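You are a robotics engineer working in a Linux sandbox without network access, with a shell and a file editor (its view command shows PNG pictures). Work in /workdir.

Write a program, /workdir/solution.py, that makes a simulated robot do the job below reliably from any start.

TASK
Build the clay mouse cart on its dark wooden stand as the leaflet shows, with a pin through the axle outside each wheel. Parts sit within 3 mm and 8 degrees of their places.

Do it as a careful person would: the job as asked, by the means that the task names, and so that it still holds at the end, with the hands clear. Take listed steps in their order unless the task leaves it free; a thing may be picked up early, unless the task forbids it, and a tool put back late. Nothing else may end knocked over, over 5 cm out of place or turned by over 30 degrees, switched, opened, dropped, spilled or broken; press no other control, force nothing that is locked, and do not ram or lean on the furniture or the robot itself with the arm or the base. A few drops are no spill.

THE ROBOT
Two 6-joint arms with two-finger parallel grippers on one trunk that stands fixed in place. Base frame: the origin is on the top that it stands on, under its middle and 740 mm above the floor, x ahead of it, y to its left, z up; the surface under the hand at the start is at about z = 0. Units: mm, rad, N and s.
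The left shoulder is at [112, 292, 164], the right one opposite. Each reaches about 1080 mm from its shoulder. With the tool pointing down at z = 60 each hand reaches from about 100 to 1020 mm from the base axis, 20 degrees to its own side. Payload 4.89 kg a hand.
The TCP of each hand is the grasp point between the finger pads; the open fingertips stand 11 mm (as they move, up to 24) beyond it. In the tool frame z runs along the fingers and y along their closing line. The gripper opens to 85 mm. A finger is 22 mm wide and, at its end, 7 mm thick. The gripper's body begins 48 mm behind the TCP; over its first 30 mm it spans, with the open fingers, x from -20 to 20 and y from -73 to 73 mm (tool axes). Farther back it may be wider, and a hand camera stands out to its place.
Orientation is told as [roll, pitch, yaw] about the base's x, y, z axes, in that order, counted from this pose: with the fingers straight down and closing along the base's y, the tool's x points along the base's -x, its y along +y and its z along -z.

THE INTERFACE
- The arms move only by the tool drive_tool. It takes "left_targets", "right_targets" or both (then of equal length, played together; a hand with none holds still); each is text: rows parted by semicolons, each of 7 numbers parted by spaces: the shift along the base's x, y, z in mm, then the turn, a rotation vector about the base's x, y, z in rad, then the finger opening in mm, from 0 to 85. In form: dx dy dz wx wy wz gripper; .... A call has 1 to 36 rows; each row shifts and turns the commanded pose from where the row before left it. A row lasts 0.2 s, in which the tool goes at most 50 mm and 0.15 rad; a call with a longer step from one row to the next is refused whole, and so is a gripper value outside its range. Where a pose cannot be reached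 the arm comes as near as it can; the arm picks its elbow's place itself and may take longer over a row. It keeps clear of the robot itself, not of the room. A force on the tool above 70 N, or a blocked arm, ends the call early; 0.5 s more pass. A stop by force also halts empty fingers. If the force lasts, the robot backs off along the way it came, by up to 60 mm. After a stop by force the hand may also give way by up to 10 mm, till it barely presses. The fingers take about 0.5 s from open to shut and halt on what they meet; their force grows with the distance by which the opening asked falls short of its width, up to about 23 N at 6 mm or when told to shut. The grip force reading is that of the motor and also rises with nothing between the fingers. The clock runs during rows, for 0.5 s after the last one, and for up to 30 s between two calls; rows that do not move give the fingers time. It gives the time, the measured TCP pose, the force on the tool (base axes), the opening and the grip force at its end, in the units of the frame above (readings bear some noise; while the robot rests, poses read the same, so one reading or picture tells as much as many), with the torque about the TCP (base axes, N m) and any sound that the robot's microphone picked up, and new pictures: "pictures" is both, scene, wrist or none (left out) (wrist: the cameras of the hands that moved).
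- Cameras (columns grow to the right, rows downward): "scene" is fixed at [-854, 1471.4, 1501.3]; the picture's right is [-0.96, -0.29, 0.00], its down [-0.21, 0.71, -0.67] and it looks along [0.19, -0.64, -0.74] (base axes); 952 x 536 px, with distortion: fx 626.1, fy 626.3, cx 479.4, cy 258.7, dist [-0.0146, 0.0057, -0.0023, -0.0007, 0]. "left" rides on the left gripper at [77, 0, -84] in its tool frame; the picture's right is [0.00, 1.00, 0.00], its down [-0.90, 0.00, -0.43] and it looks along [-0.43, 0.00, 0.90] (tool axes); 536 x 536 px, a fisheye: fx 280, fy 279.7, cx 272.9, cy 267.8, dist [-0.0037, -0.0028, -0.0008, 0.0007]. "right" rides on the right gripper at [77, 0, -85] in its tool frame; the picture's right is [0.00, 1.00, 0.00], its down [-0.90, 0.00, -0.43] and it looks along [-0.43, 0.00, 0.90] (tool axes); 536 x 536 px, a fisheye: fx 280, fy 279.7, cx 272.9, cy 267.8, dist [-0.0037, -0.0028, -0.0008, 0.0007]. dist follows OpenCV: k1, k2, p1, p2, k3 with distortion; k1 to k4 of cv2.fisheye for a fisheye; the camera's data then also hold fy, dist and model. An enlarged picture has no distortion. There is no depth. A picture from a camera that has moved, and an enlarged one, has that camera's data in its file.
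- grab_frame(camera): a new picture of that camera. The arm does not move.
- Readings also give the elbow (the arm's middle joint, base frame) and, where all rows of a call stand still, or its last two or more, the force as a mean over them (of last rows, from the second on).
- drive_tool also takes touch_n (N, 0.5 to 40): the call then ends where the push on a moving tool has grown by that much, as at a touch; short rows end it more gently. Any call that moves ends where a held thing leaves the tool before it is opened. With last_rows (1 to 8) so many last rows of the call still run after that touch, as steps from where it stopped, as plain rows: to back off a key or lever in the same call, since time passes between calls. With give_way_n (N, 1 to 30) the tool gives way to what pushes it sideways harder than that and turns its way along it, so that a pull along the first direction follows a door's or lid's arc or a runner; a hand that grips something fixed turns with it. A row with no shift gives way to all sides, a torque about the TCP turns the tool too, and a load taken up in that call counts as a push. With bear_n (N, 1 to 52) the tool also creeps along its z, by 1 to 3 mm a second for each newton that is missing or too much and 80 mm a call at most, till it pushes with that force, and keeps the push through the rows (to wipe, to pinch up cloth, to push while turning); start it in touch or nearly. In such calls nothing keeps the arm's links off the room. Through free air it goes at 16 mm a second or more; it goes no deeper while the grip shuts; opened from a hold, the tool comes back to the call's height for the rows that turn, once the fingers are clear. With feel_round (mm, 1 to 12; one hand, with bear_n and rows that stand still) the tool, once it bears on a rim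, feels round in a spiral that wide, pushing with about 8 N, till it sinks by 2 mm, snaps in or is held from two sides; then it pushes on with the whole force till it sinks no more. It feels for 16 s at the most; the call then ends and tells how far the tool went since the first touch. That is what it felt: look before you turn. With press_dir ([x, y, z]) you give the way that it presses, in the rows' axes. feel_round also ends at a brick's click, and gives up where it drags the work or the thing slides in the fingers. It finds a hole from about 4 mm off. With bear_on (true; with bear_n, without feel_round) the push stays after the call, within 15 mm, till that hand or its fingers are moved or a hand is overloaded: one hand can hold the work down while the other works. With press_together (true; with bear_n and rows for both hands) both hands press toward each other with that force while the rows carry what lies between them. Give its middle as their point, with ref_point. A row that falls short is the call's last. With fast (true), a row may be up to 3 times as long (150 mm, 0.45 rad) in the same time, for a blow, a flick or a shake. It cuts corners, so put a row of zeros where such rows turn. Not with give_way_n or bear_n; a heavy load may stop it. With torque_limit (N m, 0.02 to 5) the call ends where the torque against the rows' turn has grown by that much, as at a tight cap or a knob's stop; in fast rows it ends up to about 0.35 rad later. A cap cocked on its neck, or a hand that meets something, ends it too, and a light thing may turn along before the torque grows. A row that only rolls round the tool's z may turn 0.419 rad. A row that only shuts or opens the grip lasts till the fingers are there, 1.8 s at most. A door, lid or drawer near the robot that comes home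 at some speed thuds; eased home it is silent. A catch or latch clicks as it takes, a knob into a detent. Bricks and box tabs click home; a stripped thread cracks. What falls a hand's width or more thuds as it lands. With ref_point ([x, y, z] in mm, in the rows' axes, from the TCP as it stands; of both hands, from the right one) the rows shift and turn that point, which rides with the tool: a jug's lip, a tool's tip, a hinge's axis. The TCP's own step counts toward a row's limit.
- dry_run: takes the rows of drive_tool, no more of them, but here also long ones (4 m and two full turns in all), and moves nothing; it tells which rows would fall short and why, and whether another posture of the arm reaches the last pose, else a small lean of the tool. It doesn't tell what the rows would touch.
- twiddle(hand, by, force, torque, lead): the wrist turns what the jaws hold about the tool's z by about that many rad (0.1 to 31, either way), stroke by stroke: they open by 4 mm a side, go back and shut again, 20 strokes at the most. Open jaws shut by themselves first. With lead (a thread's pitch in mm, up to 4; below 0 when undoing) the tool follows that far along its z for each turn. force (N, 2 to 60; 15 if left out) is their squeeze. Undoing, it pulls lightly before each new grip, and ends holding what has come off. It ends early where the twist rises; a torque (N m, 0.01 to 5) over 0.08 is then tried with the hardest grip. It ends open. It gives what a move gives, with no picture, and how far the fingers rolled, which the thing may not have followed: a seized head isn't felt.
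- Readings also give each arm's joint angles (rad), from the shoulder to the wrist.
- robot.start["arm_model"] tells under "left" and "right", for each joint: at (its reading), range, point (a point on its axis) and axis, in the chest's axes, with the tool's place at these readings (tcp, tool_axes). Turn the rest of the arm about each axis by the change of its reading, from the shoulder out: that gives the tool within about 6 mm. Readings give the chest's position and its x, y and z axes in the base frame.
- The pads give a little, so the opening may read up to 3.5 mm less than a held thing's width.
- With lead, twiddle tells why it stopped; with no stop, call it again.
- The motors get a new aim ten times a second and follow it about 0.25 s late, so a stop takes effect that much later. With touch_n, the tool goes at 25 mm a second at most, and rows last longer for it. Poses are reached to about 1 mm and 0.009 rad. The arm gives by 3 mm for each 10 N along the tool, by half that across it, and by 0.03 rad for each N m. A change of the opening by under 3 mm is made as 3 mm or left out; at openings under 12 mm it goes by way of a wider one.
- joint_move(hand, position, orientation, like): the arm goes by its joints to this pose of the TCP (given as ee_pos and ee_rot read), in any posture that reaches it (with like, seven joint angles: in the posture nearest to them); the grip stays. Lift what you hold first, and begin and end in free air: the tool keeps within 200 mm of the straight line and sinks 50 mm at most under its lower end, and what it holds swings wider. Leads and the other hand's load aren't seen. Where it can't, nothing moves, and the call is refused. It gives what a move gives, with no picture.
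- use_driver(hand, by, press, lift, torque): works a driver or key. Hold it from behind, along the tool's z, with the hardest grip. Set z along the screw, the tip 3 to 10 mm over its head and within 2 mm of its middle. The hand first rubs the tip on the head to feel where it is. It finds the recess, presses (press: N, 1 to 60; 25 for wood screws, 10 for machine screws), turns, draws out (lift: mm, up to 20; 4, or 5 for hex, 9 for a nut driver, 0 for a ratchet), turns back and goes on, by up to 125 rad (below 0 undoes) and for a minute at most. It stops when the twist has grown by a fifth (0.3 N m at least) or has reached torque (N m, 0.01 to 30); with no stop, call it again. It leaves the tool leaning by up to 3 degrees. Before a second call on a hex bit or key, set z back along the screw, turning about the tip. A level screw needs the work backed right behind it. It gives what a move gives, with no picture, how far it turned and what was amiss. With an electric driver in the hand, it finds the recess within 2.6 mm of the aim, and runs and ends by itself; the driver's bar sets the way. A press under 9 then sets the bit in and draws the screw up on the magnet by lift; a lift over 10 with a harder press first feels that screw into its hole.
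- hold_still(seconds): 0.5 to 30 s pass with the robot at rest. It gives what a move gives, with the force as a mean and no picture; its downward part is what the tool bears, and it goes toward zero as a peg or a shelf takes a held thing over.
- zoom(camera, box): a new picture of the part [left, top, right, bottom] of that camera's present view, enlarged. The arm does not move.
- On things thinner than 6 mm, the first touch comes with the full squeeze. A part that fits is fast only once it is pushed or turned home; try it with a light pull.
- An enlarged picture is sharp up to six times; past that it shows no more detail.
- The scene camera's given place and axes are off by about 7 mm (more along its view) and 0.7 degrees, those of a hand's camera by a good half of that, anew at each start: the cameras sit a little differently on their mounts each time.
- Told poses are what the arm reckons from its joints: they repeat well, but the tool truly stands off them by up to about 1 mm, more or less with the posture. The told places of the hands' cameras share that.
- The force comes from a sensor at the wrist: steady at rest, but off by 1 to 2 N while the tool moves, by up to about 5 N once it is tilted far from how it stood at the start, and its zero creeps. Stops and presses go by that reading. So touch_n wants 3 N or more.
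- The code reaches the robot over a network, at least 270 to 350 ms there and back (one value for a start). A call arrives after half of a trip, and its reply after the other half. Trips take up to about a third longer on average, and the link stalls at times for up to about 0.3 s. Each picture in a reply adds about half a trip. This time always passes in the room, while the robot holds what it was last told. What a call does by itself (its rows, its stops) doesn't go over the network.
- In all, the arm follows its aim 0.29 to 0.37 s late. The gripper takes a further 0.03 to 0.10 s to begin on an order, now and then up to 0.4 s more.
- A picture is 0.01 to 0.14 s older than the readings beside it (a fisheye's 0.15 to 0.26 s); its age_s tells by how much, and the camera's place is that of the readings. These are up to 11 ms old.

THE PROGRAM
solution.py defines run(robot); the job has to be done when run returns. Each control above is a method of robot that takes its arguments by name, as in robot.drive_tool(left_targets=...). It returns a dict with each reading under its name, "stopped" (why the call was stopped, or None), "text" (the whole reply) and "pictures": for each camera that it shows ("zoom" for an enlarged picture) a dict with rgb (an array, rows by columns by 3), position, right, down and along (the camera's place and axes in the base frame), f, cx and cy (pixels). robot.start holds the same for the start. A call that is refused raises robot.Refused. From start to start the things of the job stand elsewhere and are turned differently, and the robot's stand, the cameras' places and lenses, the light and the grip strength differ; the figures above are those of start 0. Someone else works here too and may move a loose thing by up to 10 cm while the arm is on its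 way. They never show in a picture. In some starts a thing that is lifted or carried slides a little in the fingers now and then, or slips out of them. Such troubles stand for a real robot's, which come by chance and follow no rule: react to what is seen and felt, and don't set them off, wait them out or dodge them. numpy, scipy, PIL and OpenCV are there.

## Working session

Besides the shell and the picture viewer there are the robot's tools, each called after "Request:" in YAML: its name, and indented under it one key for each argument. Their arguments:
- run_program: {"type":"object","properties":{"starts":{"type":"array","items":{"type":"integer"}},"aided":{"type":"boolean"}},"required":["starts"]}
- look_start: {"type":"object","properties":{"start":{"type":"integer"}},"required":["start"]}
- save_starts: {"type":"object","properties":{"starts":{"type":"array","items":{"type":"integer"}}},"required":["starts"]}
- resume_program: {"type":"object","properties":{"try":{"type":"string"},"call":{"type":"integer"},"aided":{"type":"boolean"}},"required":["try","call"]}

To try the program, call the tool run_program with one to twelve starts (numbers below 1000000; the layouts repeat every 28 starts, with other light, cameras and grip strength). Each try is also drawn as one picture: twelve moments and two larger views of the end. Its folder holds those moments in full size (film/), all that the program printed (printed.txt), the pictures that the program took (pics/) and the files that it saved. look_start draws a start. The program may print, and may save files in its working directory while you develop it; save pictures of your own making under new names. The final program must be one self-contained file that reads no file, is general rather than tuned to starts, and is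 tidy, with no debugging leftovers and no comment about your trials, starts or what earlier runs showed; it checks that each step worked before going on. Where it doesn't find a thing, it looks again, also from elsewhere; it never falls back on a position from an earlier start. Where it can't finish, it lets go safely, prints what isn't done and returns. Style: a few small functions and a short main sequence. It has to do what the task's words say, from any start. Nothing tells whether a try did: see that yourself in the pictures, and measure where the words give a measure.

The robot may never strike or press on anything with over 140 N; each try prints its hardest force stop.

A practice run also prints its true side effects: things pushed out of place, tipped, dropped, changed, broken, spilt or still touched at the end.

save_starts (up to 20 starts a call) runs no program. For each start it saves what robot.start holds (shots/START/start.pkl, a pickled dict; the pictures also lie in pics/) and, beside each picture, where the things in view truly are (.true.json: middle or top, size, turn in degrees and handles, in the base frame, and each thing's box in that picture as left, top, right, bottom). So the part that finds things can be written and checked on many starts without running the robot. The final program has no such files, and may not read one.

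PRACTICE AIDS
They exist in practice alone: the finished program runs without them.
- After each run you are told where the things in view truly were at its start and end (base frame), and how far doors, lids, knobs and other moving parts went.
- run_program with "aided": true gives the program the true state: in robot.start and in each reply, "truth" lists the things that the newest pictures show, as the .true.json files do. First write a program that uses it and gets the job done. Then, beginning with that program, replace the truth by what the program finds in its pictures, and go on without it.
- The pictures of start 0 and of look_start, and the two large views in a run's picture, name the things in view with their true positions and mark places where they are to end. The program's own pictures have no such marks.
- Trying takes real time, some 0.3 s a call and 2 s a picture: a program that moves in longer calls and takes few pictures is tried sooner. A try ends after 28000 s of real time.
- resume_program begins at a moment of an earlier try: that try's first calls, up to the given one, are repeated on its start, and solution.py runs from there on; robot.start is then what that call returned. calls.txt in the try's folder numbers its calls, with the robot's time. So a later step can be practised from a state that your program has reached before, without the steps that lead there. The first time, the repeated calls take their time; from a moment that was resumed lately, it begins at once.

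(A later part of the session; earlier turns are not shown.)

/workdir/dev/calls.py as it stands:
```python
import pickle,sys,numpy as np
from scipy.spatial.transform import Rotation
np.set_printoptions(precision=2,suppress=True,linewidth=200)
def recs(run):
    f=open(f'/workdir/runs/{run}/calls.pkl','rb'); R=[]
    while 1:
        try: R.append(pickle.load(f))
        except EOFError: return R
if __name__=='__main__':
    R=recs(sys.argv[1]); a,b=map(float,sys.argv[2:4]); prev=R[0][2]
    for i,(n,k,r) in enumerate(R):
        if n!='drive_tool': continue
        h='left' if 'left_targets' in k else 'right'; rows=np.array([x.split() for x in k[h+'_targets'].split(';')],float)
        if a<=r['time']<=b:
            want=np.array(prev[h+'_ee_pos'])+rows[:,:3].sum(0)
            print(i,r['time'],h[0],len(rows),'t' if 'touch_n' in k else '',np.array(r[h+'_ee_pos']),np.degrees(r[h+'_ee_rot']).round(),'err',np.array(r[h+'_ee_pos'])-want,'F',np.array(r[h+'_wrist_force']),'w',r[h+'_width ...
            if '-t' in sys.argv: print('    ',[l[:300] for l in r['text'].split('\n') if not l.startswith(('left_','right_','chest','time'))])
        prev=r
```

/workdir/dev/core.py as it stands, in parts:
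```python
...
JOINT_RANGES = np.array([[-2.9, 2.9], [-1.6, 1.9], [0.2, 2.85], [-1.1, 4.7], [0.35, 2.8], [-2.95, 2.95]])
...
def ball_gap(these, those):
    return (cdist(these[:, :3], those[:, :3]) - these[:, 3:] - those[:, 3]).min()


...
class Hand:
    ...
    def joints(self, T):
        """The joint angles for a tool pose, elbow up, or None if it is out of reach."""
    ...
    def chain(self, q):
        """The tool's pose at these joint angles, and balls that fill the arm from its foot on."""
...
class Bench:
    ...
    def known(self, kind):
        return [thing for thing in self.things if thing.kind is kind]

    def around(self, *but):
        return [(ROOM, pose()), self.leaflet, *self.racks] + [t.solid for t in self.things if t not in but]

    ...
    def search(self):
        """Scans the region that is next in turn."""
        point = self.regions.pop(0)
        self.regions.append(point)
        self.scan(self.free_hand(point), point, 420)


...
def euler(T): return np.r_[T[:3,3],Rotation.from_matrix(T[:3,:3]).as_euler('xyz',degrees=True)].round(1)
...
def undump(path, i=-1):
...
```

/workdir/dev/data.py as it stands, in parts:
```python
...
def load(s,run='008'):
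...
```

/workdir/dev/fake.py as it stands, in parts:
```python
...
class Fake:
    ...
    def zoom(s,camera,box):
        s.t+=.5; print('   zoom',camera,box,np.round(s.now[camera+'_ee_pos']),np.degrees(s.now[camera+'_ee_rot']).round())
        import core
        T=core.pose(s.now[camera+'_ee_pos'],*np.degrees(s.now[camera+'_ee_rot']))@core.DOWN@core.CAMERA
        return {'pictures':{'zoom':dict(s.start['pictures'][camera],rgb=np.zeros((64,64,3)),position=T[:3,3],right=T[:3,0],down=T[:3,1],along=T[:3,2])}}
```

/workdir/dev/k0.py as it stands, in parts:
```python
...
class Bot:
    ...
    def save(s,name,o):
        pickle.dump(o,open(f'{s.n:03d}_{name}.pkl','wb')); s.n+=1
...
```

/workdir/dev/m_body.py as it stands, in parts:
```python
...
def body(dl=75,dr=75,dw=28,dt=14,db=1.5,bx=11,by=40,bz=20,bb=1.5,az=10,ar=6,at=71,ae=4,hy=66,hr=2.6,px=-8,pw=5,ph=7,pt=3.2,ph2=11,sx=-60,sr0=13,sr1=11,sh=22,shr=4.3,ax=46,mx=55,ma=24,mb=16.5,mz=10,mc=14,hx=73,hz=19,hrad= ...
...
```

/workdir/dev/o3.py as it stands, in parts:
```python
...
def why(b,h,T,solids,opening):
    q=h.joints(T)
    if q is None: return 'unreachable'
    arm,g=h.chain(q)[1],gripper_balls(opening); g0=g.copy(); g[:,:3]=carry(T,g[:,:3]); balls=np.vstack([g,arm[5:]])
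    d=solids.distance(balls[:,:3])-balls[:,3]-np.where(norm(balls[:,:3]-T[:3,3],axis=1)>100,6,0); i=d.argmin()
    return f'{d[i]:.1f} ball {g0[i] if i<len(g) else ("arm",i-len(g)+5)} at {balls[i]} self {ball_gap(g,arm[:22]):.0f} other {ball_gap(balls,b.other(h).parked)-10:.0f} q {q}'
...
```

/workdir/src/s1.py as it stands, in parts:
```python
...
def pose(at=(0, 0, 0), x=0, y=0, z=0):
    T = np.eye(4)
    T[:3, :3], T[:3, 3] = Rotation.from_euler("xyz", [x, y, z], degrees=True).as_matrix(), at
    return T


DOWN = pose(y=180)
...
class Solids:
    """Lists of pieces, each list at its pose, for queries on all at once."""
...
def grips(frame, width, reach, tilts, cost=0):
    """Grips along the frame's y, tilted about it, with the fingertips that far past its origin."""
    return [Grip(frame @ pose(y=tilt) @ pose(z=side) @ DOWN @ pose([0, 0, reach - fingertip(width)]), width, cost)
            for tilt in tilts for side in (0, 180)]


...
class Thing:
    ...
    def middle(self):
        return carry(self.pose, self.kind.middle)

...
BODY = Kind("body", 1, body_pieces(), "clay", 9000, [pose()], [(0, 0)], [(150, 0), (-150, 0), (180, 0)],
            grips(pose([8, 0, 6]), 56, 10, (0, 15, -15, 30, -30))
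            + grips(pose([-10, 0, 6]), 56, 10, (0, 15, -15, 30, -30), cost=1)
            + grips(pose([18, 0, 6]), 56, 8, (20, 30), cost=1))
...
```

```bash
cd /workdir/dev; export OMP_NUM_THREADS=1 OPENBLAS_NUM_THREADS=1; grep -E '^pick|^plan' ../runs/011_start26/log.txt | cut -c1-120 | head -22; cat > o7.py <<'E'
from o3 import *
b=undump('../runs/011_start26/dumps.pkl',0); body=b.known(BODY)[0]
s=Solids(b.around(body))
print([ (t.kind.name,t.middle.round()) for t in b.things])
for i,g in enumerate(BODY.grips):
    T=body.pose@g.pose
    print(i,euler(T@DOWN),why(b,b.right,T,s,56)[:150])
E
python o7.py
```

```text
plan body [220.7 474.5  29.   -0.    0.1 -65.1] 6 44 10.4
pick body left [230.8 452.8  45.3  -0.   30.1 -65.1] 56 76 115.7
plan body [220.8 474.4  29.1  -0.1   0.  -65.1] 6 44 10.4
pick body left [230.9 452.7  45.4   0.1 -30.  114.9] 56 76 144.6
plan body [220.8 474.5  29.5  -0.    0.1 -65.1] 6 44 13.3
pick body left [230.9 452.7  45.8  -0.1  30.1 -65.1] 56 76 175.0
plan body [220.8 474.5  29.2  -0.1   0.  -65.1] 6 44 13.3
pick body left [230.9 452.8  45.5   0.1 -30.  114.9] 56 76 203.3
plan body [220.8 474.6  28.8  -0.    0.2 -65.1] 4 44 16.4
pick body left [230.9 452.8  45.    0.  -30.2 114.9] 56 76 232.4
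plan body [220.9 474.4  29.4  -0.1   0.1 -65.1] 6 44 16.3
pick body left [231.  452.7  45.7  -0.1  30.1 -65.1] 56 76 262.9
plan body [220.6 474.5  29.1  -0.1   0.1 -65.1] 6 44 19.4
pick body left [230.7 452.8  45.4  -0.1  30.1 -65.1] 56 76 293.0
plan body [220.7 474.6  29.2  -0.    0.1 -65.1] 6 44 19.4
pick body left [230.8 452.8  45.5   0.  -30.1 114.9] 56 76 324.0
plan body [220.9 474.6  29.2  -0.    0.1 -65.1] 6 44 22.3
pick body left [231.  452.8  45.5  -0.   30.1 -65.1] 56 76 355.6
plan body [220.7 474.6  29.1  -0.    0.1 -65.1] 6 44 22.4
pick body left [230.8 452.8  45.4   0.  -30.1 114.9] 56 76 386.1
[('stand', array([332., 150.,  37.])), ('wheel', array([256.,   7.,  41.])), ('wheel', array([361.,   3.,  40.])), ('wheel', array([341., 312.,  40.])), ('pin', array([428., 303.,  41.])), ('pin', array([450.,   4.,  41.])), ('pin', array([448., -51.,  41.])), ('throne', array([ 274., -108.,   37.])), ('parasol', array([302., -51.,  58.])), ('body', array([226., 462.,  48.])), ('pin', array([432., 358.,  42.]))]
0 [223.7 466.9  45.   -0.    0.2 -65.1] -57.4 ball ('arm', np.int64(15)) at [ 48.57   6.67 308.72  60.  ] self 198 other -26 q [ 1.24  1.22  0.4   1.63  1.57 -2.38]
1 [223.7 466.9  45.    0.   -0.2 114.9] -57.4 ball ('arm', np.int64(15)) at [ 48.57   6.67 308.72  60.  ] self 186 other -26 q [1.24 1.22 0.4  1.63 1.57 0.77]
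2 [224.8 464.5  44.7  -0.   15.2 -65.1] -47.0 ball ('arm', np.int64(15)) at [ 58.98 -24.13 379.44  60.  ] self 204 other -38 q [ 1.18  1.04  0.84  2.06  1.76 -2.34]
3 [224.8 464.5  44.7   0.  -15.2 114.9] -47.0 ball ('arm', np.int64(15)) at [ 58.98 -24.13 379.44  60.  ] self 204 other -38 q [1.18 1.04 0.84 2.06 1.76 0.8 ]
4 [222.6 469.2  44.7  -0.  -14.8 -65.1] unreachable
5 [222.6 469.2  44.7   0.   14.8 114.9] unreachable
6 [225.8 462.4  43.7  -0.   30.2 -65.1] -31.4 ball ('arm', np.int64(15)) at [ 74.63 -38.34 403.27  60.  ] self 202 other -11 q [ 1.13  0.97  1.09  2.42  1.97 -2.34]
7 [225.8 462.4  43.7   0.  -30.2 114.9] -31.4 ball ('arm', np.int64(15)) at [ 74.63 -38.34 403.27  60.  ] self 202 other -11 q [1.13 0.97 1.09 2.42 1.97 0.8 ]
8 [221.6 471.4  43.7  -0.  -29.8 -65.1] unreachable
9 [221.6 471.4  43.7   0.   29.8 114.9] unreachable
10 [216.1 483.2  45.1  -0.    0.2 -65.1] unreachable
11 [216.1 483.2  45.1   0.   -0.2 114.9] unreachable
12 [217.2 480.9  44.7  -0.   15.2 -65.1] -49.7 ball ('arm', np.int64(15)) at [ 56.31 -15.32 362.35  60.  ] self 205 other -42 q [ 1.2   1.09  0.75  2.02  1.76 -2.35]
13 [217.2 480.9  44.7   0.  -15.2 114.9] -49.7 ball ('arm', np.int64(15)) at [ 56.31 -15.32 362.35  60.  ] self 205 other -42 q [1.2  1.09 0.75 2.02 1.76 0.79]
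14 [215.1 485.5  44.7  -0.  -14.8 -65.1] unreachable
15 [215.1 485.5  44.7   0.   14.8 114.9] unreachable
16 [218.2 478.7  43.7  -0.   30.2 -65.1] -34.6 ball ('arm', np.int64(15)) at [ 71.4  -30.76 390.9   60.  ] self 202 other -24 q [ 1.15  1.01  1.02  2.39  1.96 -2.36]
17 [218.2 478.7  43.7   0.  -30.2 114.9] -34.6 ball ('arm', np.int64(15)) at [ 71.4  -30.76 390.9   60.  ] self 202 other -24 q [1.15 1.01 1.02 2.39 1.96 0.79]
18 [214.  487.7  43.8  -0.  -29.8 -65.1] unreachable
19 [214.  487.7  43.8   0.   29.8 114.9] unreachable
20 [229.6 454.1  46.2  -0.   20.2 -65.1] -40.9 ball ('arm', np.int64(15)) at [ 65.09 -35.9  399.73  60.  ] self 204 other -27 q [ 1.16  0.98  0.98  2.2   1.83 -2.32]
21 [229.6 454.1  46.2   0.  -20.2 114.9] -40.9 ball ('arm', np.int64(15)) at [ 65.09 -35.9  399.73  60.  ] self 204 other -27 q [1.16 0.98 0.98 2.2  1.83 0.82]
22 [230.4 452.4  45.4  -0.   30.2 -65.1] -29.6 ball ('arm', np.int64(15)) at [ 76.36 -43.43 411.09  60.  ] self 201 other -7 q [ 1.12  0.95  1.13  2.43  1.97 -2.33]
23 [230.4 452.4  45.4   0.  -30.2 114.9] -29.6 ball ('arm', np.int64(15)) at [ 76.36 -43.43 411.09  60.  ] self 201 other -7 q [1.12 0.95 1.13 2.43 1.97 0.81]
```

```bash
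cd /workdir; ls runs/011_start26 runs/011_start26/film | head -40; ls shots/26/pics 2>/dev/null
```

```text
runs/011_start26:
calls.pkl
calls.txt
dumps.pkl
film
film.png
log.txt
pics
printed.txt
solution.py

runs/011_start26/film:
00_0s.png
01_21s.png
02_52s.png
03_76s.png
04_110s.png
05_132s.png
06_168s.png
07_203s.png
08_242s.png
09_286s.png
10_362s.png
11_410s.png
000_left.json
000_left.png
000_left.true.json
000_right.json
000_right.png
000_right.true.json
000_scene.json
000_scene.png
000_scene.true.json
```

View /workdir/runs/011_start26/film/05_132s.png

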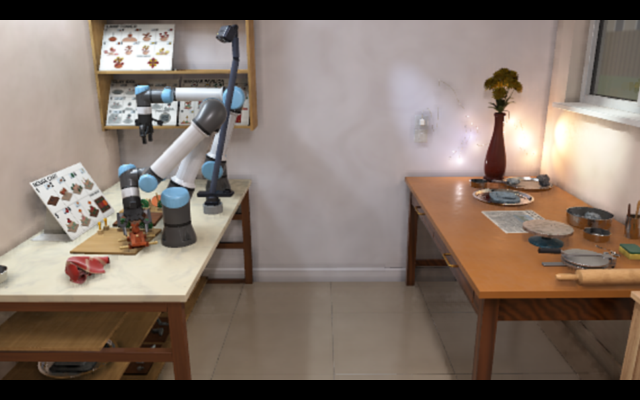

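```bash
cd /workdir/dev; export OMP_NUM_THREADS=1 OPENBLAS_NUM_THREADS=1; cat > o7.py <<'E'
from o3 import *
JOINT_RANGES[2,1]=3.1
b=undump('../runs/011_start26/dumps.pkl',0); body=b.known(BODY)[0]
s=Solids(b.around())
for x in (-20,-10,8,18):
  for t in (-70,-60,-50,-40,-30,30,40):
    g=grips(pose([x,0,6]),56,8,[t])[0]
    T=body.pose@g.pose
    q=b.left.joints(T)
    if q is None: T=T@pose(z=180)
    print(x,t,why(b,b.left,T,s,68)[:190])
for lean in (-10,-6,6,10):
  for t in (0,15,30):
    g=grips(pose([8,0,6],x=lean),56,8,[t])[0]
    T=body.pose@g.pose
    print('lean',lean,t,why(b,b.left,T,s,72)[:190])
E
python o7.py | sed 's/np.int64//' | sed -E 's/ at \[[^]]*\]//'
```

```text
-20 -70 1.0 ball [ -7.6   31.67 -46.71   8.33] self 14 other 610 q [1.87 0.19 2.57 1.55 1.44 0.05]
-20 -60 0.2 ball [  0.   8. -69.  22.] self -6 other 575 q [ 1.86 -0.01  2.63  1.58  1.44  0.07]
-20 -50 3.6 ball [  0.   8. -69.  22.] self -24 other 497 q [ 1.84 -0.22  2.68  1.59  1.45  0.11]
-20 -40 5.4 ball [-7.5  37.2   7.94  3.5 ] self -39 other 398 q [ 1.81 -0.45  2.72  1.59  1.45  0.15]
-20 -30 6.0 ball [ 7.5  37.2  13.44  3.5 ] self -26 other 299 q [ 1.77 -0.68  2.76  1.57  1.46 -2.94]
-20 30 -1.6 ball [ -42.    0. -100.   25.] self 38 other 342 q [ 0.48 -0.52  2.89  2.4   2.1  -1.63]
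-20 40 -13.1 ball [ -42.    0. -100.   25.] self 41 other 399 q [ 0.28 -0.29  2.86  2.44  2.26 -1.37]
-10 -70 -4.7 ball [  0.  -8. -69.  22.] self 5 other 607 q [1.86 0.18 2.59 1.56 1.44 0.05]
-10 -60 -7.8 ball [  0.  -8. -69.  22.] self -14 other 569 q [ 1.85 -0.03  2.65  1.58  1.44  0.08]
-10 -50 3.6 ball [  0.  -8. -69.  22.] self -31 other 484 q [ 1.83 -0.25  2.69  1.58  1.44  0.11]
-10 -40 6.0 ball [ -7.5  -37.2    7.94   3.5 ] self -45 other 381 q [ 1.8  -0.48  2.73  1.57  1.44  0.16]
-10 -30 6.0 ball [-7.5  37.2  13.44  3.5 ] self -32 other 282 q [ 1.76 -0.72  2.77  1.54  1.45 -2.92]
-10 30 -0.2 ball [ -42.    0. -100.   25.] self 40 other 353 q [ 0.42 -0.5   2.87  2.37  2.1  -1.56]
-10 40 -6.2 ball [ -42.    0. -100.   25.] self 43 other 404 q [ 0.23 -0.27  2.83  2.38  2.25 -1.3 ]
8 -70 -20.5 ball [  0.  -8. -69.  22.] self -10 other 603 q [1.85 0.15 2.64 1.57 1.43 0.05]
8 -60 -7.9 ball [  0.   8. -69.  22.] self -28 other 556 q [ 1.84 -0.07  2.68  1.58  1.43  0.08]
8 -50 3.6 ball [  0.   8. -69.  22.] self -43 other 457 q [ 1.82 -0.31  2.73  1.56  1.43  0.12]
8 -40 1.3 ball [ -42.    0. -100.   25.] self -52 other 349 q [ 1.78 -0.55  2.76  1.52  1.43  0.17]
8 -30 6.0 ball [  7.5  -37.2    7.94   3.5 ] self -41 other 252 q [ 1.72 -0.8   2.78  1.48  1.43 -2.9 ]
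8 30 6.0 ball [-7.5  37.2  13.44  3.5 ] self 46 other 372 q [ 0.32 -0.45  2.84  2.32  2.09 -1.44]
8 40 -3.4 ball [  0.  -8. -69.  22.] self 50 other 413 q [ 0.14 -0.24  2.79  2.3   2.24 -1.2 ]
18 -70 -20.6 ball [  0.   8. -69.  22.] self -18 other 600 q [1.85 0.14 2.66 1.58 1.42 0.06]
18 -60 -7.9 ball [  0.   8. -69.  22.] self -35 other 547 q [ 1.83 -0.09  2.7   1.57  1.42  0.09]
18 -50 -5.3 ball [ -42.    0. -100.   25.] self -48 other 442 q [ 1.81 -0.34  2.74  1.54  1.42  0.13]
18 -40 1.3 ball [ -42.    0. -100.   25.] self -54 other 331 q [ 1.77 -0.6   2.77  1.49  1.42  0.18]
18 -30 6.0 ball [ 0.   37.2   1.94  3.5 ] self -45 other 237 q [ 1.7  -0.84  2.79  1.45  1.42 -2.88]
18 30 4.4 ball [  0.  -8. -69.  22.] self 50 other 381 q [ 0.27 -0.42  2.81  2.3   2.09 -1.38]
18 40 -7.4 ball [  0.   8. -69.  22.] self 54 other 417 q [ 0.1  -0.23  2.76  2.27  2.23 -1.14]
lean -10 0 0.3 ball ('arm', (15)) self 20 other 284 q [ 0.98 -0.71  2.78  1.92  1.66 -2.11]
lean -10 15 6.8 ball [-7.5  39.2  12.24  3.5 ] self 39 other 323 q [ 0.64 -0.56  2.78  2.1   1.87 -1.78]
lean -10 30 5.9 ball [ -42.    0. -100.   25.] self 51 other 388 q [ 0.34 -0.34  2.74  2.18  2.08 -1.46]
lean -6 0 -36.5 ball ('arm', (15)) self 10 other 245 q [ 1.05 -0.85  2.81  1.88  1.63 -2.18]
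lean -6 15 7.3 ball [  0.   -39.2    6.74   3.5 ] self 31 other 302 q [ 0.66 -0.65  2.81  2.12  1.85 -1.81]
lean -6 30 6.7 ball [ -42.    0. -100.   25.] self 48 other 380 q [ 0.33 -0.38  2.78  2.24  2.08 -1.46]
lean 6 0 unreachable
lean 6 15 -48.8 ball ('arm', (15)) self 11 other 231 q [ 0.76 -1.05  2.92  2.06  1.79 -1.91]
lean 6 30 6.7 ball [ -42.    0. -100.   25.] self 42 other 367 q [ 0.3  -0.5   2.89  2.42  2.11 -1.42]
lean 10 0 unreachable
lean 10 15 -87.1 ball ('arm', (15)) self 2 other 201 q [ 0.83 -1.28  2.94  1.93  1.75 -1.97]
lean 10 30 5.9 ball [ -42.    0. -100.   25.] self 39 other 367 q [ 0.29 -0.53  2.93  2.49  2.12 -1.41]
```

```bash
cd /workdir; cat > dev/short.py <<'E'
import glob,sys,os
from calls import *
seen=set(); qs=[]
for d in sorted(glob.glob('/workdir/runs/0*_start*')):
    if not os.path.exists(d+'/calls.pkl'): continue
    try: R=recs(os.path.basename(d))
    except Exception as e: continue
    for n,k,r in R:
        if n!='drive_tool': continue
        h='left' if 'left_targets' in k else 'right'
        q=np.array(r[h+'_joint angles'])[[0,1,3,4,5,6]]
        L=[l for l in r['text'].split('\n') if 'out of reach' in l]
        if L:
            key=(h,tuple(q.round(1)))
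            if key not in seen: seen.add(key); print(os.path.basename(d),r['time'],h,q,L[0][60:170])
        else: qs.append(np.r_[h=='left',q])
qs=np.array(qs); np.save('/workdir/dev/qs.npy',qs)
print(len(qs)); print(qs[np.argsort(-qs[:,3])[:12]])
E
cd dev; python short.py
```

```text
011_start26 131.6 left [-0.23 -0.45  2.77  2.21  2.09 -1.34] w 8 (row 8: the arm would meet the robot's body; short by 5.0 mm and 0.0 rad)
011_start26 160.8 left [-0.23 -0.45  2.77  2.21  2.09  1.81] w 7 (row 7: the arm would meet the robot's body; short by 4.0 mm and 0.0 rad)
011_start26 218.2 left [-0.24 -0.45  2.77  2.2   2.08  1.8 ] w 7 (row 7: the arm would meet the robot's body; short by 4.0 mm and 0.0 rad)
011_start26 280.1 left [-0.23 -0.46  2.78  2.21  2.09 -1.34] w 7 (row 7: the arm would meet the robot's body; short by 4.0 mm and 0.0 rad)
011_start7 110.6 left [-2.   -1.12  2.32  1.08  1.42 -0.45] w 2 (row 2: the arm would meet the robot's body; short by 16.0 mm and 0.0 rad)
4869
[[ 1.   -0.62 -0.39  2.75  2.38  1.83 -1.64]
 [ 1.   -0.62 -0.39  2.75  2.38  1.83 -1.64]
 [ 0.    0.07  0.44  2.73  3.86  0.94 -2.88]
 [ 0.    0.07  0.47  2.72  3.87  0.94 -2.88]
 [ 0.    0.13  0.37  2.71  3.77  1.05 -2.87]
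 [ 0.    0.12  0.37  2.71  3.76  1.04  0.27]
 [ 0.    0.13  0.4   2.7   3.8   1.03  0.26]
 [ 0.    0.14  0.39  2.7   3.78  1.05 -2.86]
 [ 1.   -0.89 -0.44  2.7   2.04  1.43  0.57]
 [ 1.   -0.89 -0.44  2.7   2.04  1.43  0.57]
 [ 1.   -0.16 -0.51  2.7   2.03  2.08 -1.26]
 [ 1.   -0.17 -0.51  2.69  2.03  2.07 -1.27]]
```

```bash
cd /workdir/dev; export OMP_NUM_THREADS=1 OPENBLAS_NUM_THREADS=1; cat > o7.py <<'E'
from o3 import *
from calls import recs
R=recs('011_start7'); r=R[42][2]; print(r['left_elbow'],r['left_joint angles'],r['right_elbow'],r['right_ee_pos'])
b=undump('../runs/011_start7/dumps.pkl',0); h=b.left
q=h.joints(h.pose); T,arm=h.chain(q); print(q); print(arm.round())
print(why(b,h,h.pose,Solids(b.around()),85))
print(b.right.parked.round())
print(ball_gap(arm,b.right.parked), cdist(arm[:,:3],b.right.parked[:,:3]).min())
E
python o7.py | tr '\n' ' ' | sed 's/  */ /g'; ls ../runs/011_start7/film
```

```text
[224.1, 74.1, 347.9] [-1.997, -1.122, 0.0, 2.318, 1.079, 1.422, -0.445] [-80.3, -424.0, 565.1] [400.2, -259.7, 329.9] [ 2. -1.12 2.32 1.08 1.42 -0.45] [[ 60. 420. 34. 65.] [ 60. 420. 99. 65.] [ 60. 420. 164. 65.] [124. 449. 164. 65.] [185. 477. 164. 65.] [185. 477. 164. 52.] [208. 428. 190. 52.] [231. 378. 216. 52.] [254. 328. 243. 52.] [277. 278. 269. 52.] [299. 228. 295. 52.] [322. 179. 321. 52.] [345. 129. 347. 52.] [238. 80. 347. 60.] [297. 107. 347. 60.] [356. 134. 347. 60.] [226. 74. 347. 42.] [207. 116. 365. 42.] [188. 157. 384. 42.] [169. 199. 402. 42.] [150. 240. 420. 42.] [131. 282. 438. 42.] [112. 323. 456. 42.] [ 93. 364. 474. 42.] [ 74. 406. 492. 42.] [ 54. 397. 492. 46.] [ 99. 417. 492. 46.] [144. 438. 492. 46.] [190. 459. 492. 46.] [148. 549. 480. 62.]] 42.9 ball ('arm', np.int64(5)) at [185.48 477.43 164. 52. ] self 22 other 200 q [ 2. -1.12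 2.32 1.08 1.42 -0.45] [[ 60. -420. 34. 65.] [ 60. -420. 99. 65.] [ 60. -420. 164. 65.] [ 55. -350. 164. 65.] [ 50. -282. 164. 65.] [ 50. -282. 164. 52.] [ 30. -284. 221. 52.] [ 9. -285. 279. 52.] [ -11. -287. 336. 52.] [ -31. -288. 393. 52.] [ -51. -290. 450. 52.] [ -71. -291. 508. 52.] [ -91. -293. 565. 52.] [ -82. -411. 565. 60.] [ -87. -346. 565. 60.] [ -92. -281. 565. 60.] [ -81. -424. 565. 42.] [ -32. -420. 566. 42.] [ 17. -416. 567. 42.] [ 65. -413. 568. 42.] [ 114. -409. 568. 42.] [ 163. -405. 569. 42.] [ 212. -402. 570. 42.] [ 261. -398. 571. 42.] [ 310. -394. 572. 42.] [ 311. -416. 572. 46.] [ 308. -367. 572. 46.] [ 304. -317. 572. 46.] [ 300. -268. 572. 46.] [ 400. -260. 572. 62.] [ 400. -260. 400. 110.]] 210.1343992226362 380.1343992226362 00_0s.png
01_7s.png
02_21s.png
03_30s.png
04_45s.png
05_53s.png
06_71s.png
07_76s.png
08_92s.png
09_108s.png
10_122s.png
11_129s.png
```

```bash
cd /workdir; export OMP_NUM_THREADS=1 OPENBLAS_NUM_THREADS=1; grep -E '^(pick parasol|plan parasol|SETBACK|STOPPED|  aside)' runs/011_start9/log.txt | cut -c1-170 | head -24; ls runs/011_start9/film; T=$(grep -m1 '^pick parasol' runs/011_start9/log.txt | awk '{print $NF}'); python dev/calls.py 011_start9 $T $(python -c "print($T+22)") | cut -c1-200
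```

```text
plan parasol [394.5 -85.2  13.9  -5.1  76.9   0.8] 10 26 9.4
pick parasol right [448.9 -90.2  37.8  42.4   1.6  19.7] 8 16 29.8
SETBACK the fingers met something at the parasol [0, ('stopped in row 11 (right hand): the force on the tool change', 839.2), ('None', 827.7)]
plan parasol [394.5 -84.9  14.5  -3.2  77.1   2.5] 10 26 11.1
pick parasol right [ 449.   -90.2   38.1  -42.9   -1.7 -160.3] 8 16 844.6
SETBACK the fingers met something at the parasol [1, ('stopped in row 11 (right hand): the force on the tool change', 893.4), ('None', 879.0)]
plan parasol [394.1 -85.1  14.3 -16.9  76.7 -11.5] 10 26 12.3
pick parasol right [448.5 -89.7  38.4  39.9   2.6  18.8] 8 16 901.9
SETBACK the fingers met something at the parasol [2, ('stopped in row 11 (right hand): the force on the tool change', 947.8), ('None', 936.6)]
plan parasol [394.2 -84.8  14.3  12.7  76.8  18.9] 10 26 13.9
pick parasol right [ 449.   -90.7   37.3  -46.4   -0.8 -159.4] 8 16 953.3
SETBACK the fingers met something at the parasol [3, ('stopped in row 11 (right hand): the force on the tool change', 1002.8), ('None', 987.7)]
plan parasol [394.4 -85.   14.2  32.3  74.5  39.3] 12 26 15.4
  aside parasol 12 True
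pick parasol right [443.  -90.2  38.5  38.4 -13.    6. ] 8 16 1011.5
SETBACK the fingers met something at the parasol [4, ('stopped in row 11 (right hand): the force on the tool change', 1070.4), ('None', 1058.8)]
plan parasol [394.3 -85.   14.1  55.1  66.9  63.2] 12 26 15.5
  aside parasol 12 True
pick parasol right [436.8 -89.2  36.7  39.6 -30.7  -8.3] 8 16 1076.0
SETBACK the fingers met something at the parasol [5, ('stopped in row 11 (right hand): the force on the tool change', 1135.2), ('None', 1123.2)]
plan parasol [394.2 -84.4  14.2  54.8  67.4  62.6] 10 26 15.7
  aside parasol 10 True
pick parasol right [436.7 -88.7  36.7 -39.1  30.6 171.7] 8 16 1141.2
SETBACK the fingers met something at the parasol [6, ('stopped in row 11 (right hand): the force on the tool change', 1203.1), ('None', 1188.1)]
00_0s.png
01_45s.png
02_95s.png
03_167s.png
04_235s.png
05_330s.png
06_464s.png
07_640s.png
08_831s.png
09_1054s.png
10_1256s.png
11_1430s.png
14 29.8 r 15  [ 399.9 -259.5  329.6] [-0. -0. -0.] err [ 0.02  0.   -0.74] F [ 0.5  0.4 -0.5] w 85.2  
15 34.0 l 16  [278.8  99.3 258.9] [ 6. -2.  0.] err [ 0.05  0.49 -0.53] F [ 0.8 -0.5 -0.4] w 85.2  
17 38.4 l 14  [418.3 162.9 255.2] [10.  3. 91.] err [-0.05 -0.1   0.52] F [ 0.2 -1.3 -0.3] w 85.2  
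19 45.0 l 25  [316.8 212.6 261.4] [ -0.  -4. -90.] err [ 0.49 -0.04 -0.04] F [ 1.2 -0.3  0.8] w 85.2  
21 49.3 l 14  [270.7 287.4 228.5] [-14.  -3.  -1.] err [-0.02 -0.04  0.17] F [ 1.3 -0.1  0.7] w 85.2  
```

```bash
cd /workdir; export OMP_NUM_THREADS=1 OPENBLAS_NUM_THREADS=1; python dev/calls.py 011_start9 828 843 | cut -c1-200; grep -n 'zoom' runs/011_start9/calls.txt | awk '$2>800 && $2<842' | cut -c1-150; ls runs/011_start9/pics | tail -3; cat dev/crop.py | head -30; cat mont.py
```

```text
398 830.6 r 9  [ 460.5 -118.   158.5] [42.  2. 20.] err [0.33 0.18 0.25] F [0.2 1.  0. ] w 15.6  
399 835.4 r 4 t [ 459.9 -119.2   70.9] [42.  2. 20.] err [-0.17 -0.72 -0.09] F [0.  1.6 0.2] w 15.6  
401 839.2 r 11 t [448.3 -89.3  39. ] [43.  1. 19.] err [ 0.52 -0.6   2.15] F [0.3 1.7 1.4] w 15.2 stopped in row 11 
402 841.4 r 6  [ 459.4 -118.9   72.1] [43.  1. 19.] err [ 0.2  -1.17 -0.03] F [-0.1  1.4 -0.1] w 15.6  
392:392 806.8 s zoom
395:395 813.8 s zoom
400:400 835.7 s zoom
587_zoom.png
593_zoom.json
593_zoom.png
from data import *
ims=[]
def crop(v,things,point,size=80,out=400):
    c=v.pixels(point); h=size*v.scale(point)/2; k=out/(2*h)
    M=np.array([[k,0,out/2-k*c[0]],[0,k,out/2-k*c[1]]]); im=cv2.warpAffine(np.uint8(v.raw['rgb']),M,(out,out),flags=cv2.INTER_CUBIC)
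    for kind,T,oth in things:
        p,n,col=outline(kind.pieces,T,v,Solids([v.gripper]+oth)); px=v.pixels(p); miss,sure=edges(v,px,n,col,int(2.5*v.scale(point)))
        for a,b,s in zip(px,px+n*miss[:,None],sure):
            cv2.circle(im,tuple(np.round(M@[*a,1]).astype(int)),1,(0,255,255),-1)
            if s>.5: cv2.circle(im,tuple(np.round(M@[*b,1]).astype(int)),1,(255,0,0),-1)
    return im
if __name__=='__main__':
  for s in (26,27):
    G,th=load(s)
    for n,point,size,vs in G:
        if 180<size<200 and abs(size-(150+WHEEL.size*.6))<1:
            w=min([t for t in th if t.kind is WHEEL],key=lambda t:norm(t.middle-point)); t=min([t for t in truth(s) if 'wheel' in t['name']],key=lambda t:norm(w.middle-t['centre']))
            T=pose(w.middle,x=90,z=t['yaw']); rack=[rack_under(w)]; T=fit(WHEEL,T,vs,rack,leeway=(3,3,3,.01,.01,.01))[0]
            print(t['centre'],t['yaw'],t['tilt'],euler(T),euler(fit(WHEEL,T,vs,rack)[0]))
            ims+=[crop(v,[(WHEEL,T,rack)],w.middle,75,500) for v in vs]
  sheet(ims,'a',3)
import sys
from PIL import Image, ImageDraw
out=sys.argv[1]; cols=int(sys.argv[2]); size=int(sys.argv[3]); rot=int(sys.argv[4]); fs=sys.argv[5:]
rows=(len(fs)+cols-1)//cols
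im=Image.new('RGB',(size*cols,size*rows))
for i,f in enumerate(fs):
    a=Image.open(f).convert('RGB').rotate(rot); a.thumbnail((size,size)) if max(a.size)>=size else None
    if max(a.size)<size: a=a.resize((size,size*a.size[1]//a.size[0]),Image.BICUBIC)
    ImageDraw.Draw(a).text((3,3),f.split('/')[-1],fill=(255,0,255))
    im.paste(a,((i%cols)*size,(i//cols)*size))
im.save(out)
```

```bash
cd /workdir; python mont.py /tmp/a.png 2 560 0 runs/011_start9/pics/{389,392,395,400}_zoom.png
```

```text
Traceback (most recent call last):
  File "/workdir/mont.py", line 7, in <module>
    a=Image.open(f).convert('RGB').rotate(rot); a.thumbnail((size,size)) if max(a.size)>=size else None
      ~~~~~~~~~~^^^
FileNotFoundError: [Errno 2] No such file or directory: 'runs/011_start9/pics/389_zoom.png'
```

View /tmp/a.png

```text
The path /tmp/a.png does not exist. Please provide a valid path.
```

```bash
cd /workdir; ls runs/011_start9/pics | grep png | tr '\n' ' ' | cut -c1-1500; grep zoom runs/011_start9/calls.txt | awk '$2>760 && $2<842' | tr '\n' ' '
```

```text
000_left.png 000_right.png 000_scene.png 003_zoom.png 006_zoom.png 008_zoom.png 011_zoom.png 014_zoom.png 016_zoom.png 020_zoom.png 023_zoom.png 026_zoom.png 028_zoom.png 031_zoom.png 033_zoom.png 036_zoom.png 039_zoom.png 042_zoom.png 044_zoom.png 047_zoom.png 049_zoom.png 052_zoom.png 055_zoom.png 057_zoom.png 060_zoom.png 065_zoom.png 068_zoom.png 071_zoom.png 075_zoom.png 078_zoom.png 080_zoom.png 082_zoom.png 085_zoom.png 087_zoom.png 090_zoom.png 095_zoom.png 098_zoom.png 100_zoom.png 103_zoom.png 105_zoom.png 107_zoom.png 112_zoom.png 114_zoom.png 118_zoom.png 121_zoom.png 124_zoom.png 126_zoom.png 128_zoom.png 134_zoom.png 136_zoom.png 138_zoom.png 141_zoom.png 143_zoom.png 145_zoom.png 150_zoom.png 152_zoom.png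 155_zoom.png 159_zoom.png 161_zoom.png 163_zoom.png 165_zoom.png 171_zoom.png 173_zoom.png 175_zoom.png 177_zoom.png 180_zoom.png 182_zoom.png 186_zoom.png 188_zoom.png 192_zoom.png 195_zoom.png 197_zoom.png 199_zoom.png 202_zoom.png 204_zoom.png 206_zoom.png 211_zoom.png 214_zoom.png 216_zoom.png 218_zoom.png 220_zoom.png 222_zoom.png 227_zoom.png 229_zoom.png 232_zoom.png 235_zoom.png 238_zoom.png 240_zoom.png 242_zoom.png 244_zoom.png 250_zoom.png 252_zoom.png 254_zoom.png 256_zoom.png 258_zoom.png 260_zoom.png 265_zoom.png 267_zoom.png 270_zoom.png 274_zoom.png 276_zoom.png 278_zoom.png 280_zoom.png 282_zoom.png 287_zoom.png 290_zoom.png 292_zoom.png 294_zoom.png 296_zoom.png 298_zoom.png 303_zoom.png 305_zoom.png 308_zoom.png 311_zoom.png 313_zoom.png 315
371 764.0 s zoom 373 768.1 s zoom 375 771.1 s zoom 377 774.3 s zoom 379 777.4 s zoom 384 787.4 s zoom 386 790.2 s zoom 388 793.1 s zoom 390 800.0 s zoom 392 806.8 s zoom 395 813.8 s zoom 400 835.7 s zoom 
```

```bash
cd /workdir; python mont.py /tmp/a.png 2 560 0 $(for n in 390 392 395 400; do ls runs/011_start9/pics/{$n,$((n+1))}_zoom.png 2>/dev/null | head -1; done); grep -A12 -m1 'seen parasol' runs/011_start9/log.txt | head -3; python - <<'E'
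import json
for t in json.load(open('/workdir/shots/9/pics/000_right.true.json'))['things'] if isinstance(json.load(open('/workdir/shots/9/pics/000_right.true.json')),dict) else json.load(open('/workdir/shots/9/pics/000_right.true.json')): print(str(t)[:200])
E
```

```text
seen parasol [454.6 -78.4  28.1] 77 0.77
  track wheel [360.1 315.   39.5 -86.2  87.4   3.5] by [ 0.68 -1.16 -0.68] 0.98
  track pin [448.  311.   13.5   1.    0.5  14.7] by [-0.1   0.5  -0.06] 0.99
{'name': 'wooden cart stand', 'centre': [317.0, 159.0, 35.0], 'size': [170.0, 200.0, 69.0], 'yaw': -81.0, 'tilt': 0, 'foot_top_z': [0.0, 70.0], 'box': [313, -29, 478, 133]}
{'name': 'cart body', 'centre': [297.0, 437.0, 48.0], 'size': [154.0, 176.0, 71.0], 'yaw': -5.0, 'tilt': 0, 'foot_top_z': [12.0, 83.0], 'box': [463, 11, 572, 146]}
{'name': 'green wheel', 'centre': [359.0, 315.0, 41.0], 'size': [58.0, 58.0, 14.0], 'yaw': -180.0, 'tilt': 90, 'foot_top_z': [11.0, 72.0], 'box': [461, 62, 509, 117]}
{'name': 'yellow pin', 'centre': [448.0, 365.0, 42.0], 'size': [13.0, 13.0, 56.0], 'yaw': -90.0, 'tilt': 0, 'foot_top_z': [14.0, 70.0], 'box': [496, 141, 518, 158]}
{'name': 'green wheel', 'centre': [360.0, 4.0, 41.0], 'size': [58.0, 58.0, 14.0], 'yaw': 180.0, 'tilt': 90, 'foot_top_z': [11.0, 72.0], 'box': [270, 30, 285, 72]}
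{'name': 'yellow pin', 'centre': [448.0, 8.0, 42.0], 'size': [13.0, 13.0, 56.0], 'yaw': -90.0, 'tilt': 0, 'foot_top_z': [14.0, 70.0], 'box': [275, 108, 287, 120]}
{'name': 'green wheel', 'centre': [254.0, 315.0, 41.0], 'size': [58.0, 58.0, 14.0], 'yaw': -180.0, 'tilt': 90, 'foot_top_z': [11.0, 72.0], 'box': [449, 0, 514, 64]}
{'name': 'yellow pin', 'centre': [448.0, 310.0, 42.0], 'size': [13.0, 13.0, 56.0], 'yaw': -90.0, 'tilt': 0, 'foot_top_z': [14.0, 70.0], 'box': [473, 134, 495, 151]}
{'name': 'green wheel', 'centre': [255.0, 4.0, 41.0], 'size': [58.0, 58.0, 14.0], 'yaw': 180.0, 'tilt': 90, 'foot_top_z': [11.0, 72.0], 'box': [271, -32, 285, 5]}
{'name': 'yellow pin', 'centre': [448.0, -47.0, 42.0], 'size': [13.0, 13.0, 56.0], 'yaw': -90.0, 'tilt': 0, 'foot_top_z': [14.0, 70.0], 'box': [227, 109, 241, 121]}
{'name': 'red throne', 'centre': [295.0, -125.0, 38.0], 'size': [50.0, 50.0, 52.0], 'yaw': -110.0, 'tilt': 0, 'foot_top_z': [12.0, 64.0], 'box': [147, 0, 209, 49]}
{'name': 'orange parasol', 'centre': [455.0, -79.0, 28.0], 'size': [72.0, 72.0, 124.0], 'yaw': -92.0, 'tilt': 78, 'foot_top_z': [-34.0, 90.0], 'box': [185, 80, 246, 170]}
{'name': 'leaflet', 'centre': [599.0, 119.0, 133.0], 'size': [420.0, 193.0, 265.0], 'yaw': -91.0, 'tilt': 0, 'foot_top_z': [0.0, 265.0], 'box': [164, 159, 554, 391]}
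{'name': 'cart body board', 'centre': [338.0, 425.0, 16.0], 'size': [290.0, 280.0, 32.0], 'yaw': -90.0, 'tilt': 0, 'foot_top_z': [0.0, 32.0], 'box': [393, -17, 582, 196]}
{'name': 'parasol board', 'centre': [338.0, -66.0, 17.0], 'size': [210.0, 280.0, 34.0], 'yaw': -90.0, 'tilt': 0, 'foot_top_z': [0.0, 34.0], 'box': [105, -31, 319, 155]}
{'name': 'cloth', 'centre': [326.0, 752.0, 26.0], 'corners': [[270.0, 649.0, 1.0], [290.0, 622.0, 15.0], [387.0, 761.0, 33.0], [282.0, 845.0, 10.0]], 'top_z': 83.0, 'own_corners': [[322.0, 753.0, 1.0]
```

View /tmp/a.png

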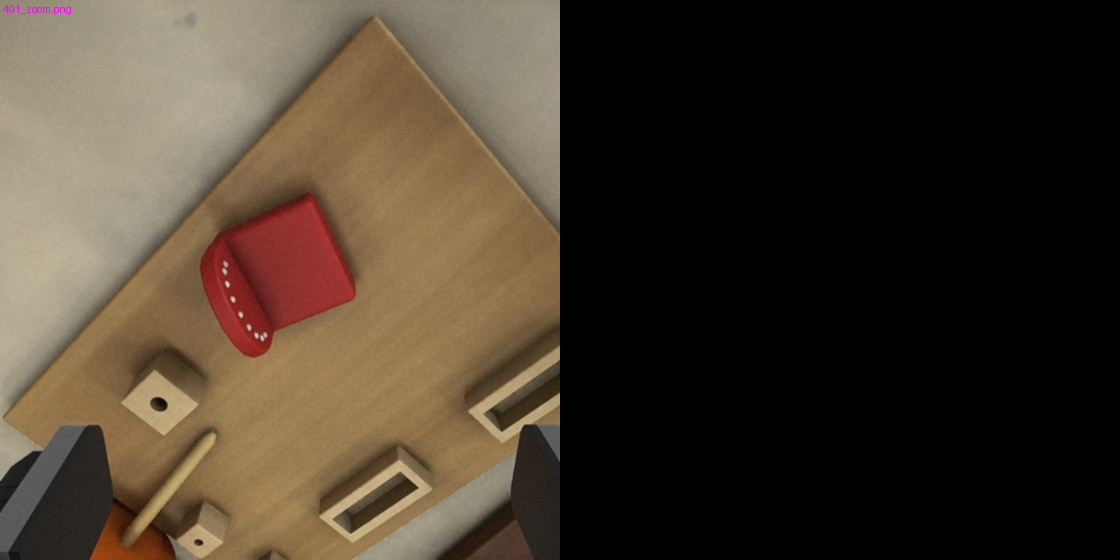

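```bash
cd /workdir; python - <<'E'
import glob,subprocess
run='runs/011_start9'
z=[l.split() for l in open(run+'/calls.txt') if 'zoom' in l]; p=sorted(glob.glob(run+'/pics/*zoom.png'))
print(len(z),len(p))
sel=[f for l,f in zip(z,p) if 795<float(l[1])<840]; print(sel)
subprocess.run(['python','mont.py','/tmp/a.png','2','560','0']+sel[-4:])
E
cat > dev/pp.py <<'E'
import glob,subprocess,sys
run='/workdir/runs/'+sys.argv[1]; a,b=map(float,sys.argv[2:4]); size=sys.argv[4] if len(sys.argv)>4 else '400'
z=[l.split() for l in open(run+'/calls.txt') if 'zoom' in l]; p=sorted(glob.glob(run+'/pics/*zoom.png'),key=lambda f:int(f.split('/')[-1].split('_')[0]))
sel=[(l[1],f) for l,f in zip(z,p) if a<float(l[1])<b]; print(len(z),len(p),[(t,f[-12:-9]) for t,f in sel])
subprocess.run(['python','/workdir/mont.py','/tmp/a.png',str(min(len(sel),1200//int(size))),size,'0']+[f for t,f in sel])
E
```

```text
198 198
['runs/011_start9/pics/438_zoom.png', 'runs/011_start9/pics/440_zoom.png', 'runs/011_start9/pics/443_zoom.png', 'runs/011_start9/pics/449_zoom.png']
```

View /tmp/a.png

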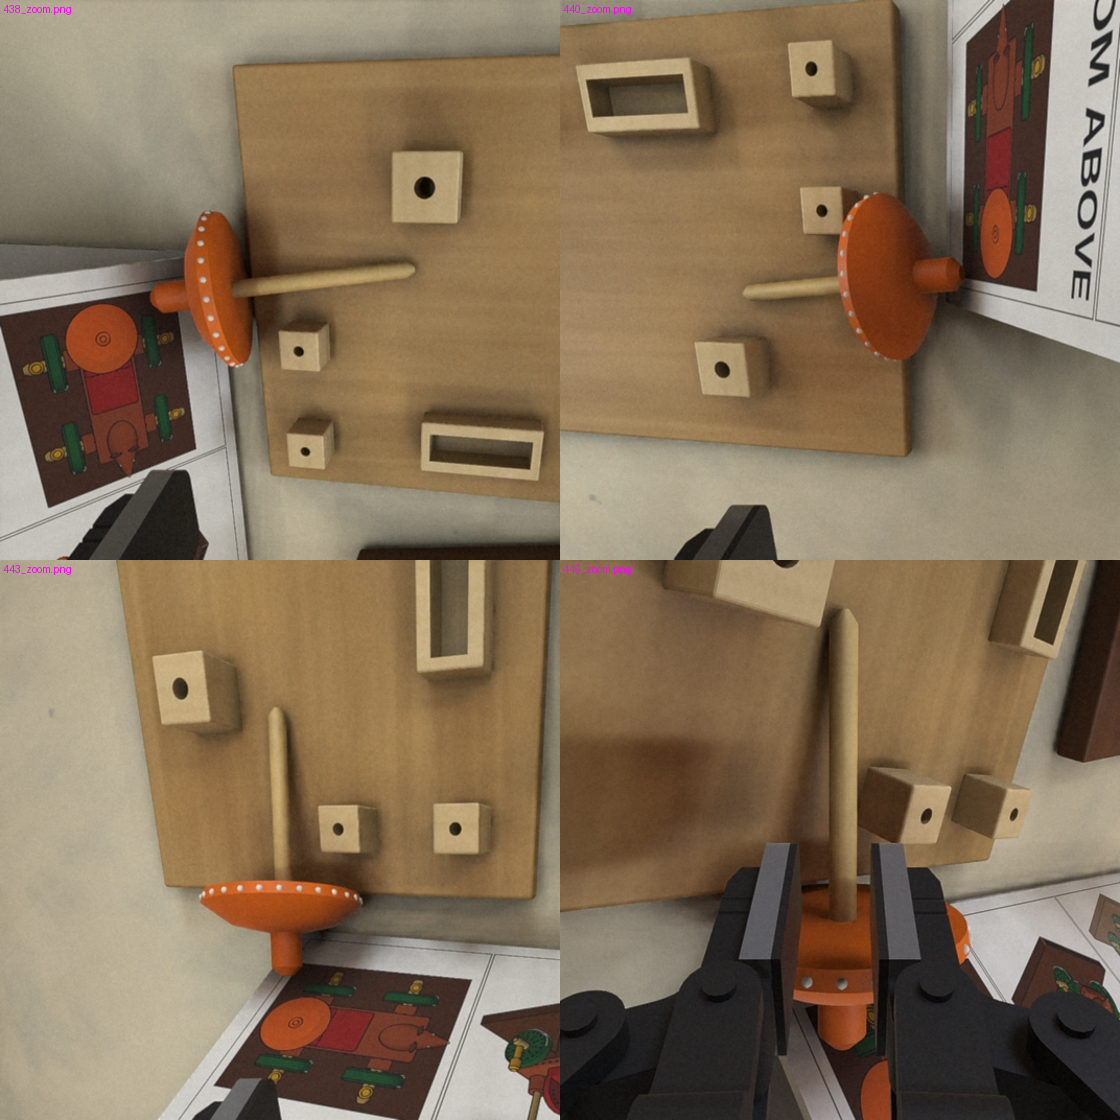

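```bash
cd /workdir; grep -vE '^  (load|miss|width)' runs/011_start0/log.txt | grep -E 'throne|parasol|^pick|^mount|SETB|STOP|aside' | grep -v '^plan' | cut -c1-130 | awk '!/^seen/ || $NF>0.6' | head -90
```

```text
seen throne [ 294.6 -100.5   36.8] 0 0.96
pick body left [477.3 444.   41.6   0.2   7.6 -16.7] 56 76 116.8
mount body [339.  102.7  77.2   0.4   0.1   5. ] 76 4.0 135.7
pick wheel left [421.2 -44.6  81.   -0.5  14.8   0. ] 14 34 177.1
mount rear left wheel [396.4  58.6  94.4   0.5  -0.3   4.8] 20 4.6 195.7
  track throne [ 294.6 -100.9   11.2   -0.3    0.9   53.8] by [ 0.07 -0.44  0.3 ] 0.95
pick wheel left [297.1 -44.9  81.6   0.2 -12.2   0.2] 14 34 242.8
mount front left wheel [305.1  50.3  94.2   0.8  -0.2   4.8] 20 4.6 260.9
pick wheel left [371.5 258.7  82.1   0.3   2.8  -5.4] 14 34 305.9
mount rear right wheel [388.1 157.2  94.7   0.4  -0.6   5.1] 20 4.8 323.8
pick wheel left [277.6 267.8  80.1  -0.2  18.1  -5.6] 14 34 373.2
mount front right wheel [295.9 148.2  94.7   0.4   0.2   5.7] 20 4.6 390.5
pick pin left [499.5 -39.9  82.5   0.1   0.2  27.6] 12.6 32.6 444.4
mount rear left pin [399.2  43.3 109.9  -0.1  -0.7  96.4] 32.6 1.3 463.4
pick pin left [499.4 -94.5  82.4  -0.5  -0.1 -23.4] 12.6 32.6 508.9
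mount front left pin [307.8  33.6 109.1  -0.1  -0.7  96.4] 32.6 1.4 528.0
pick pin left [ 457.5  245.7   82.4   -0.2   -0.3 -139.5] 12.6 32.6 575.6
mount rear right pin [384.9 173.  110.2   0.   -0.  -83.6] 32.6 1.4 597.3
pick pin left [462.6 300.4  82.4  -0.5  -0.2 127. ] 12.6 32.6 642.9
mount front right pin [293.3 163.6 109.3   0.2   0.4 -83.6] 32.6 1.5 664.7
  track throne [ 294.5 -101.1   11.7   -0.3    1.3   53.6] by [-0.13 -0.2   0.51] 0.92
pick throne left [ 282.6 -116.7   68.7   -1.3   -0.3  -36.4] 8 28 719.1
  track throne [ 294.7 -101.6   11.3    0.3   -0.    53.7] by [ 0.19 -0.54 -0.49] 0.97
  track throne [ 294.5 -101.7   11.3    0.7   -0.3   53.9] by [-0.15 -0.04  0.07] 0.93
mount throne [374.9 106.3 129.4  -0.3  -0.5  96. ] 28 3.8 736.5
  track throne [ 355.1  104.2   73.8   -0.4    0.8 -173.6] by [ 0.83 -0.53 -0.9 ] 0.88
seen parasol [ 460.2 -342.9   46. ] 135 0.85
  track parasol [ 417.  -351.7   89.9  178.9   44.8 -169.9] by [-0.39  0.02  0.02] 0.87
pick parasol left [ 461.3 -334.5   63.2   28.9  -45.2 -168.3] 8 28 777.5
  track parasol [ 416.4 -351.9   89.6  179.3   45.  -169.6] by [-0.54 -0.18 -0.39] 0.86
  track parasol [ 416.3 -352.1   89.8  179.    45.1 -169.8] by [-0.19 -0.22  0.28] 0.82
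mount parasol [412.2  94.1 127.3  -7.6  89.4 -76.3] 20 5.8 834.0
  track throne [ 355.1  105.5   73.5    0.4    0.7 -173.4] by [-0.07  1.31 -0.23] 0.85
  track parasol [405.2 110.5  74.4   1.1   3.3 143. ] by [-1.07 -1.62 -1.12] 0.85
```

```bash
cd /workdir; python - <<'E'
import json
d=json.load(open('/workdir/shots/0/pics/000_scene.true.json')); d=d['things'] if isinstance(d,dict) else d
for t in d: print(t['name'],t['centre'],t.get('yaw'),t.get('tilt'))
E
ls runs/011_start0/film; python dev/calls.py 011_start0 0 2000 | awk -F'F ' '{print}' | python -c "
import sys,re
for l in sys.stdin:
    m=re.search(r'F \[([^\]]*)\]',l); f=[float(x) for x in m.group(1).split()]
    if max(map(abs,f))>4.5 or 'stopp' in l: print(l[:170].rstrip())
" | head -20
```

```text
wooden cart stand [346.0, 103.0, 35.0] -85.0 0
cart body [472.0, 445.0, 45.0] -107.0 7
green wheel [369.0, 259.0, 41.0] 175.0 90
yellow pin [462.0, 300.0, 42.0] -95.0 0
green wheel [409.0, -45.0, 41.0] -180.0 90
yellow pin [498.0, -40.0, 42.0] -90.0 0
green wheel [264.0, 269.0, 41.0] 175.0 90
yellow pin [456.0, 245.0, 42.0] -95.0 0
green wheel [304.0, -45.0, 41.0] -180.0 90
yellow pin [498.0, -95.0, 42.0] -90.0 0
red throne [293.0, -101.0, 38.0] 144.0 0
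orange parasol [460.0, -343.0, 46.0] -89.0 135
leaflet [660.0, 117.0, 133.0] -92.0 0
parasol board [388.0, -115.0, 17.0] -90.0 0
cart body board [358.0, 370.0, 16.0] -95.0 0
cloth [376.0, 702.0, 26.0] None None
00_0s.png
01_30s.png
02_78s.png
03_117s.png
04_151s.png
05_219s.png
06_275s.png
07_382s.png
08_474s.png
09_586s.png
10_811s.png
11_881s.png
```

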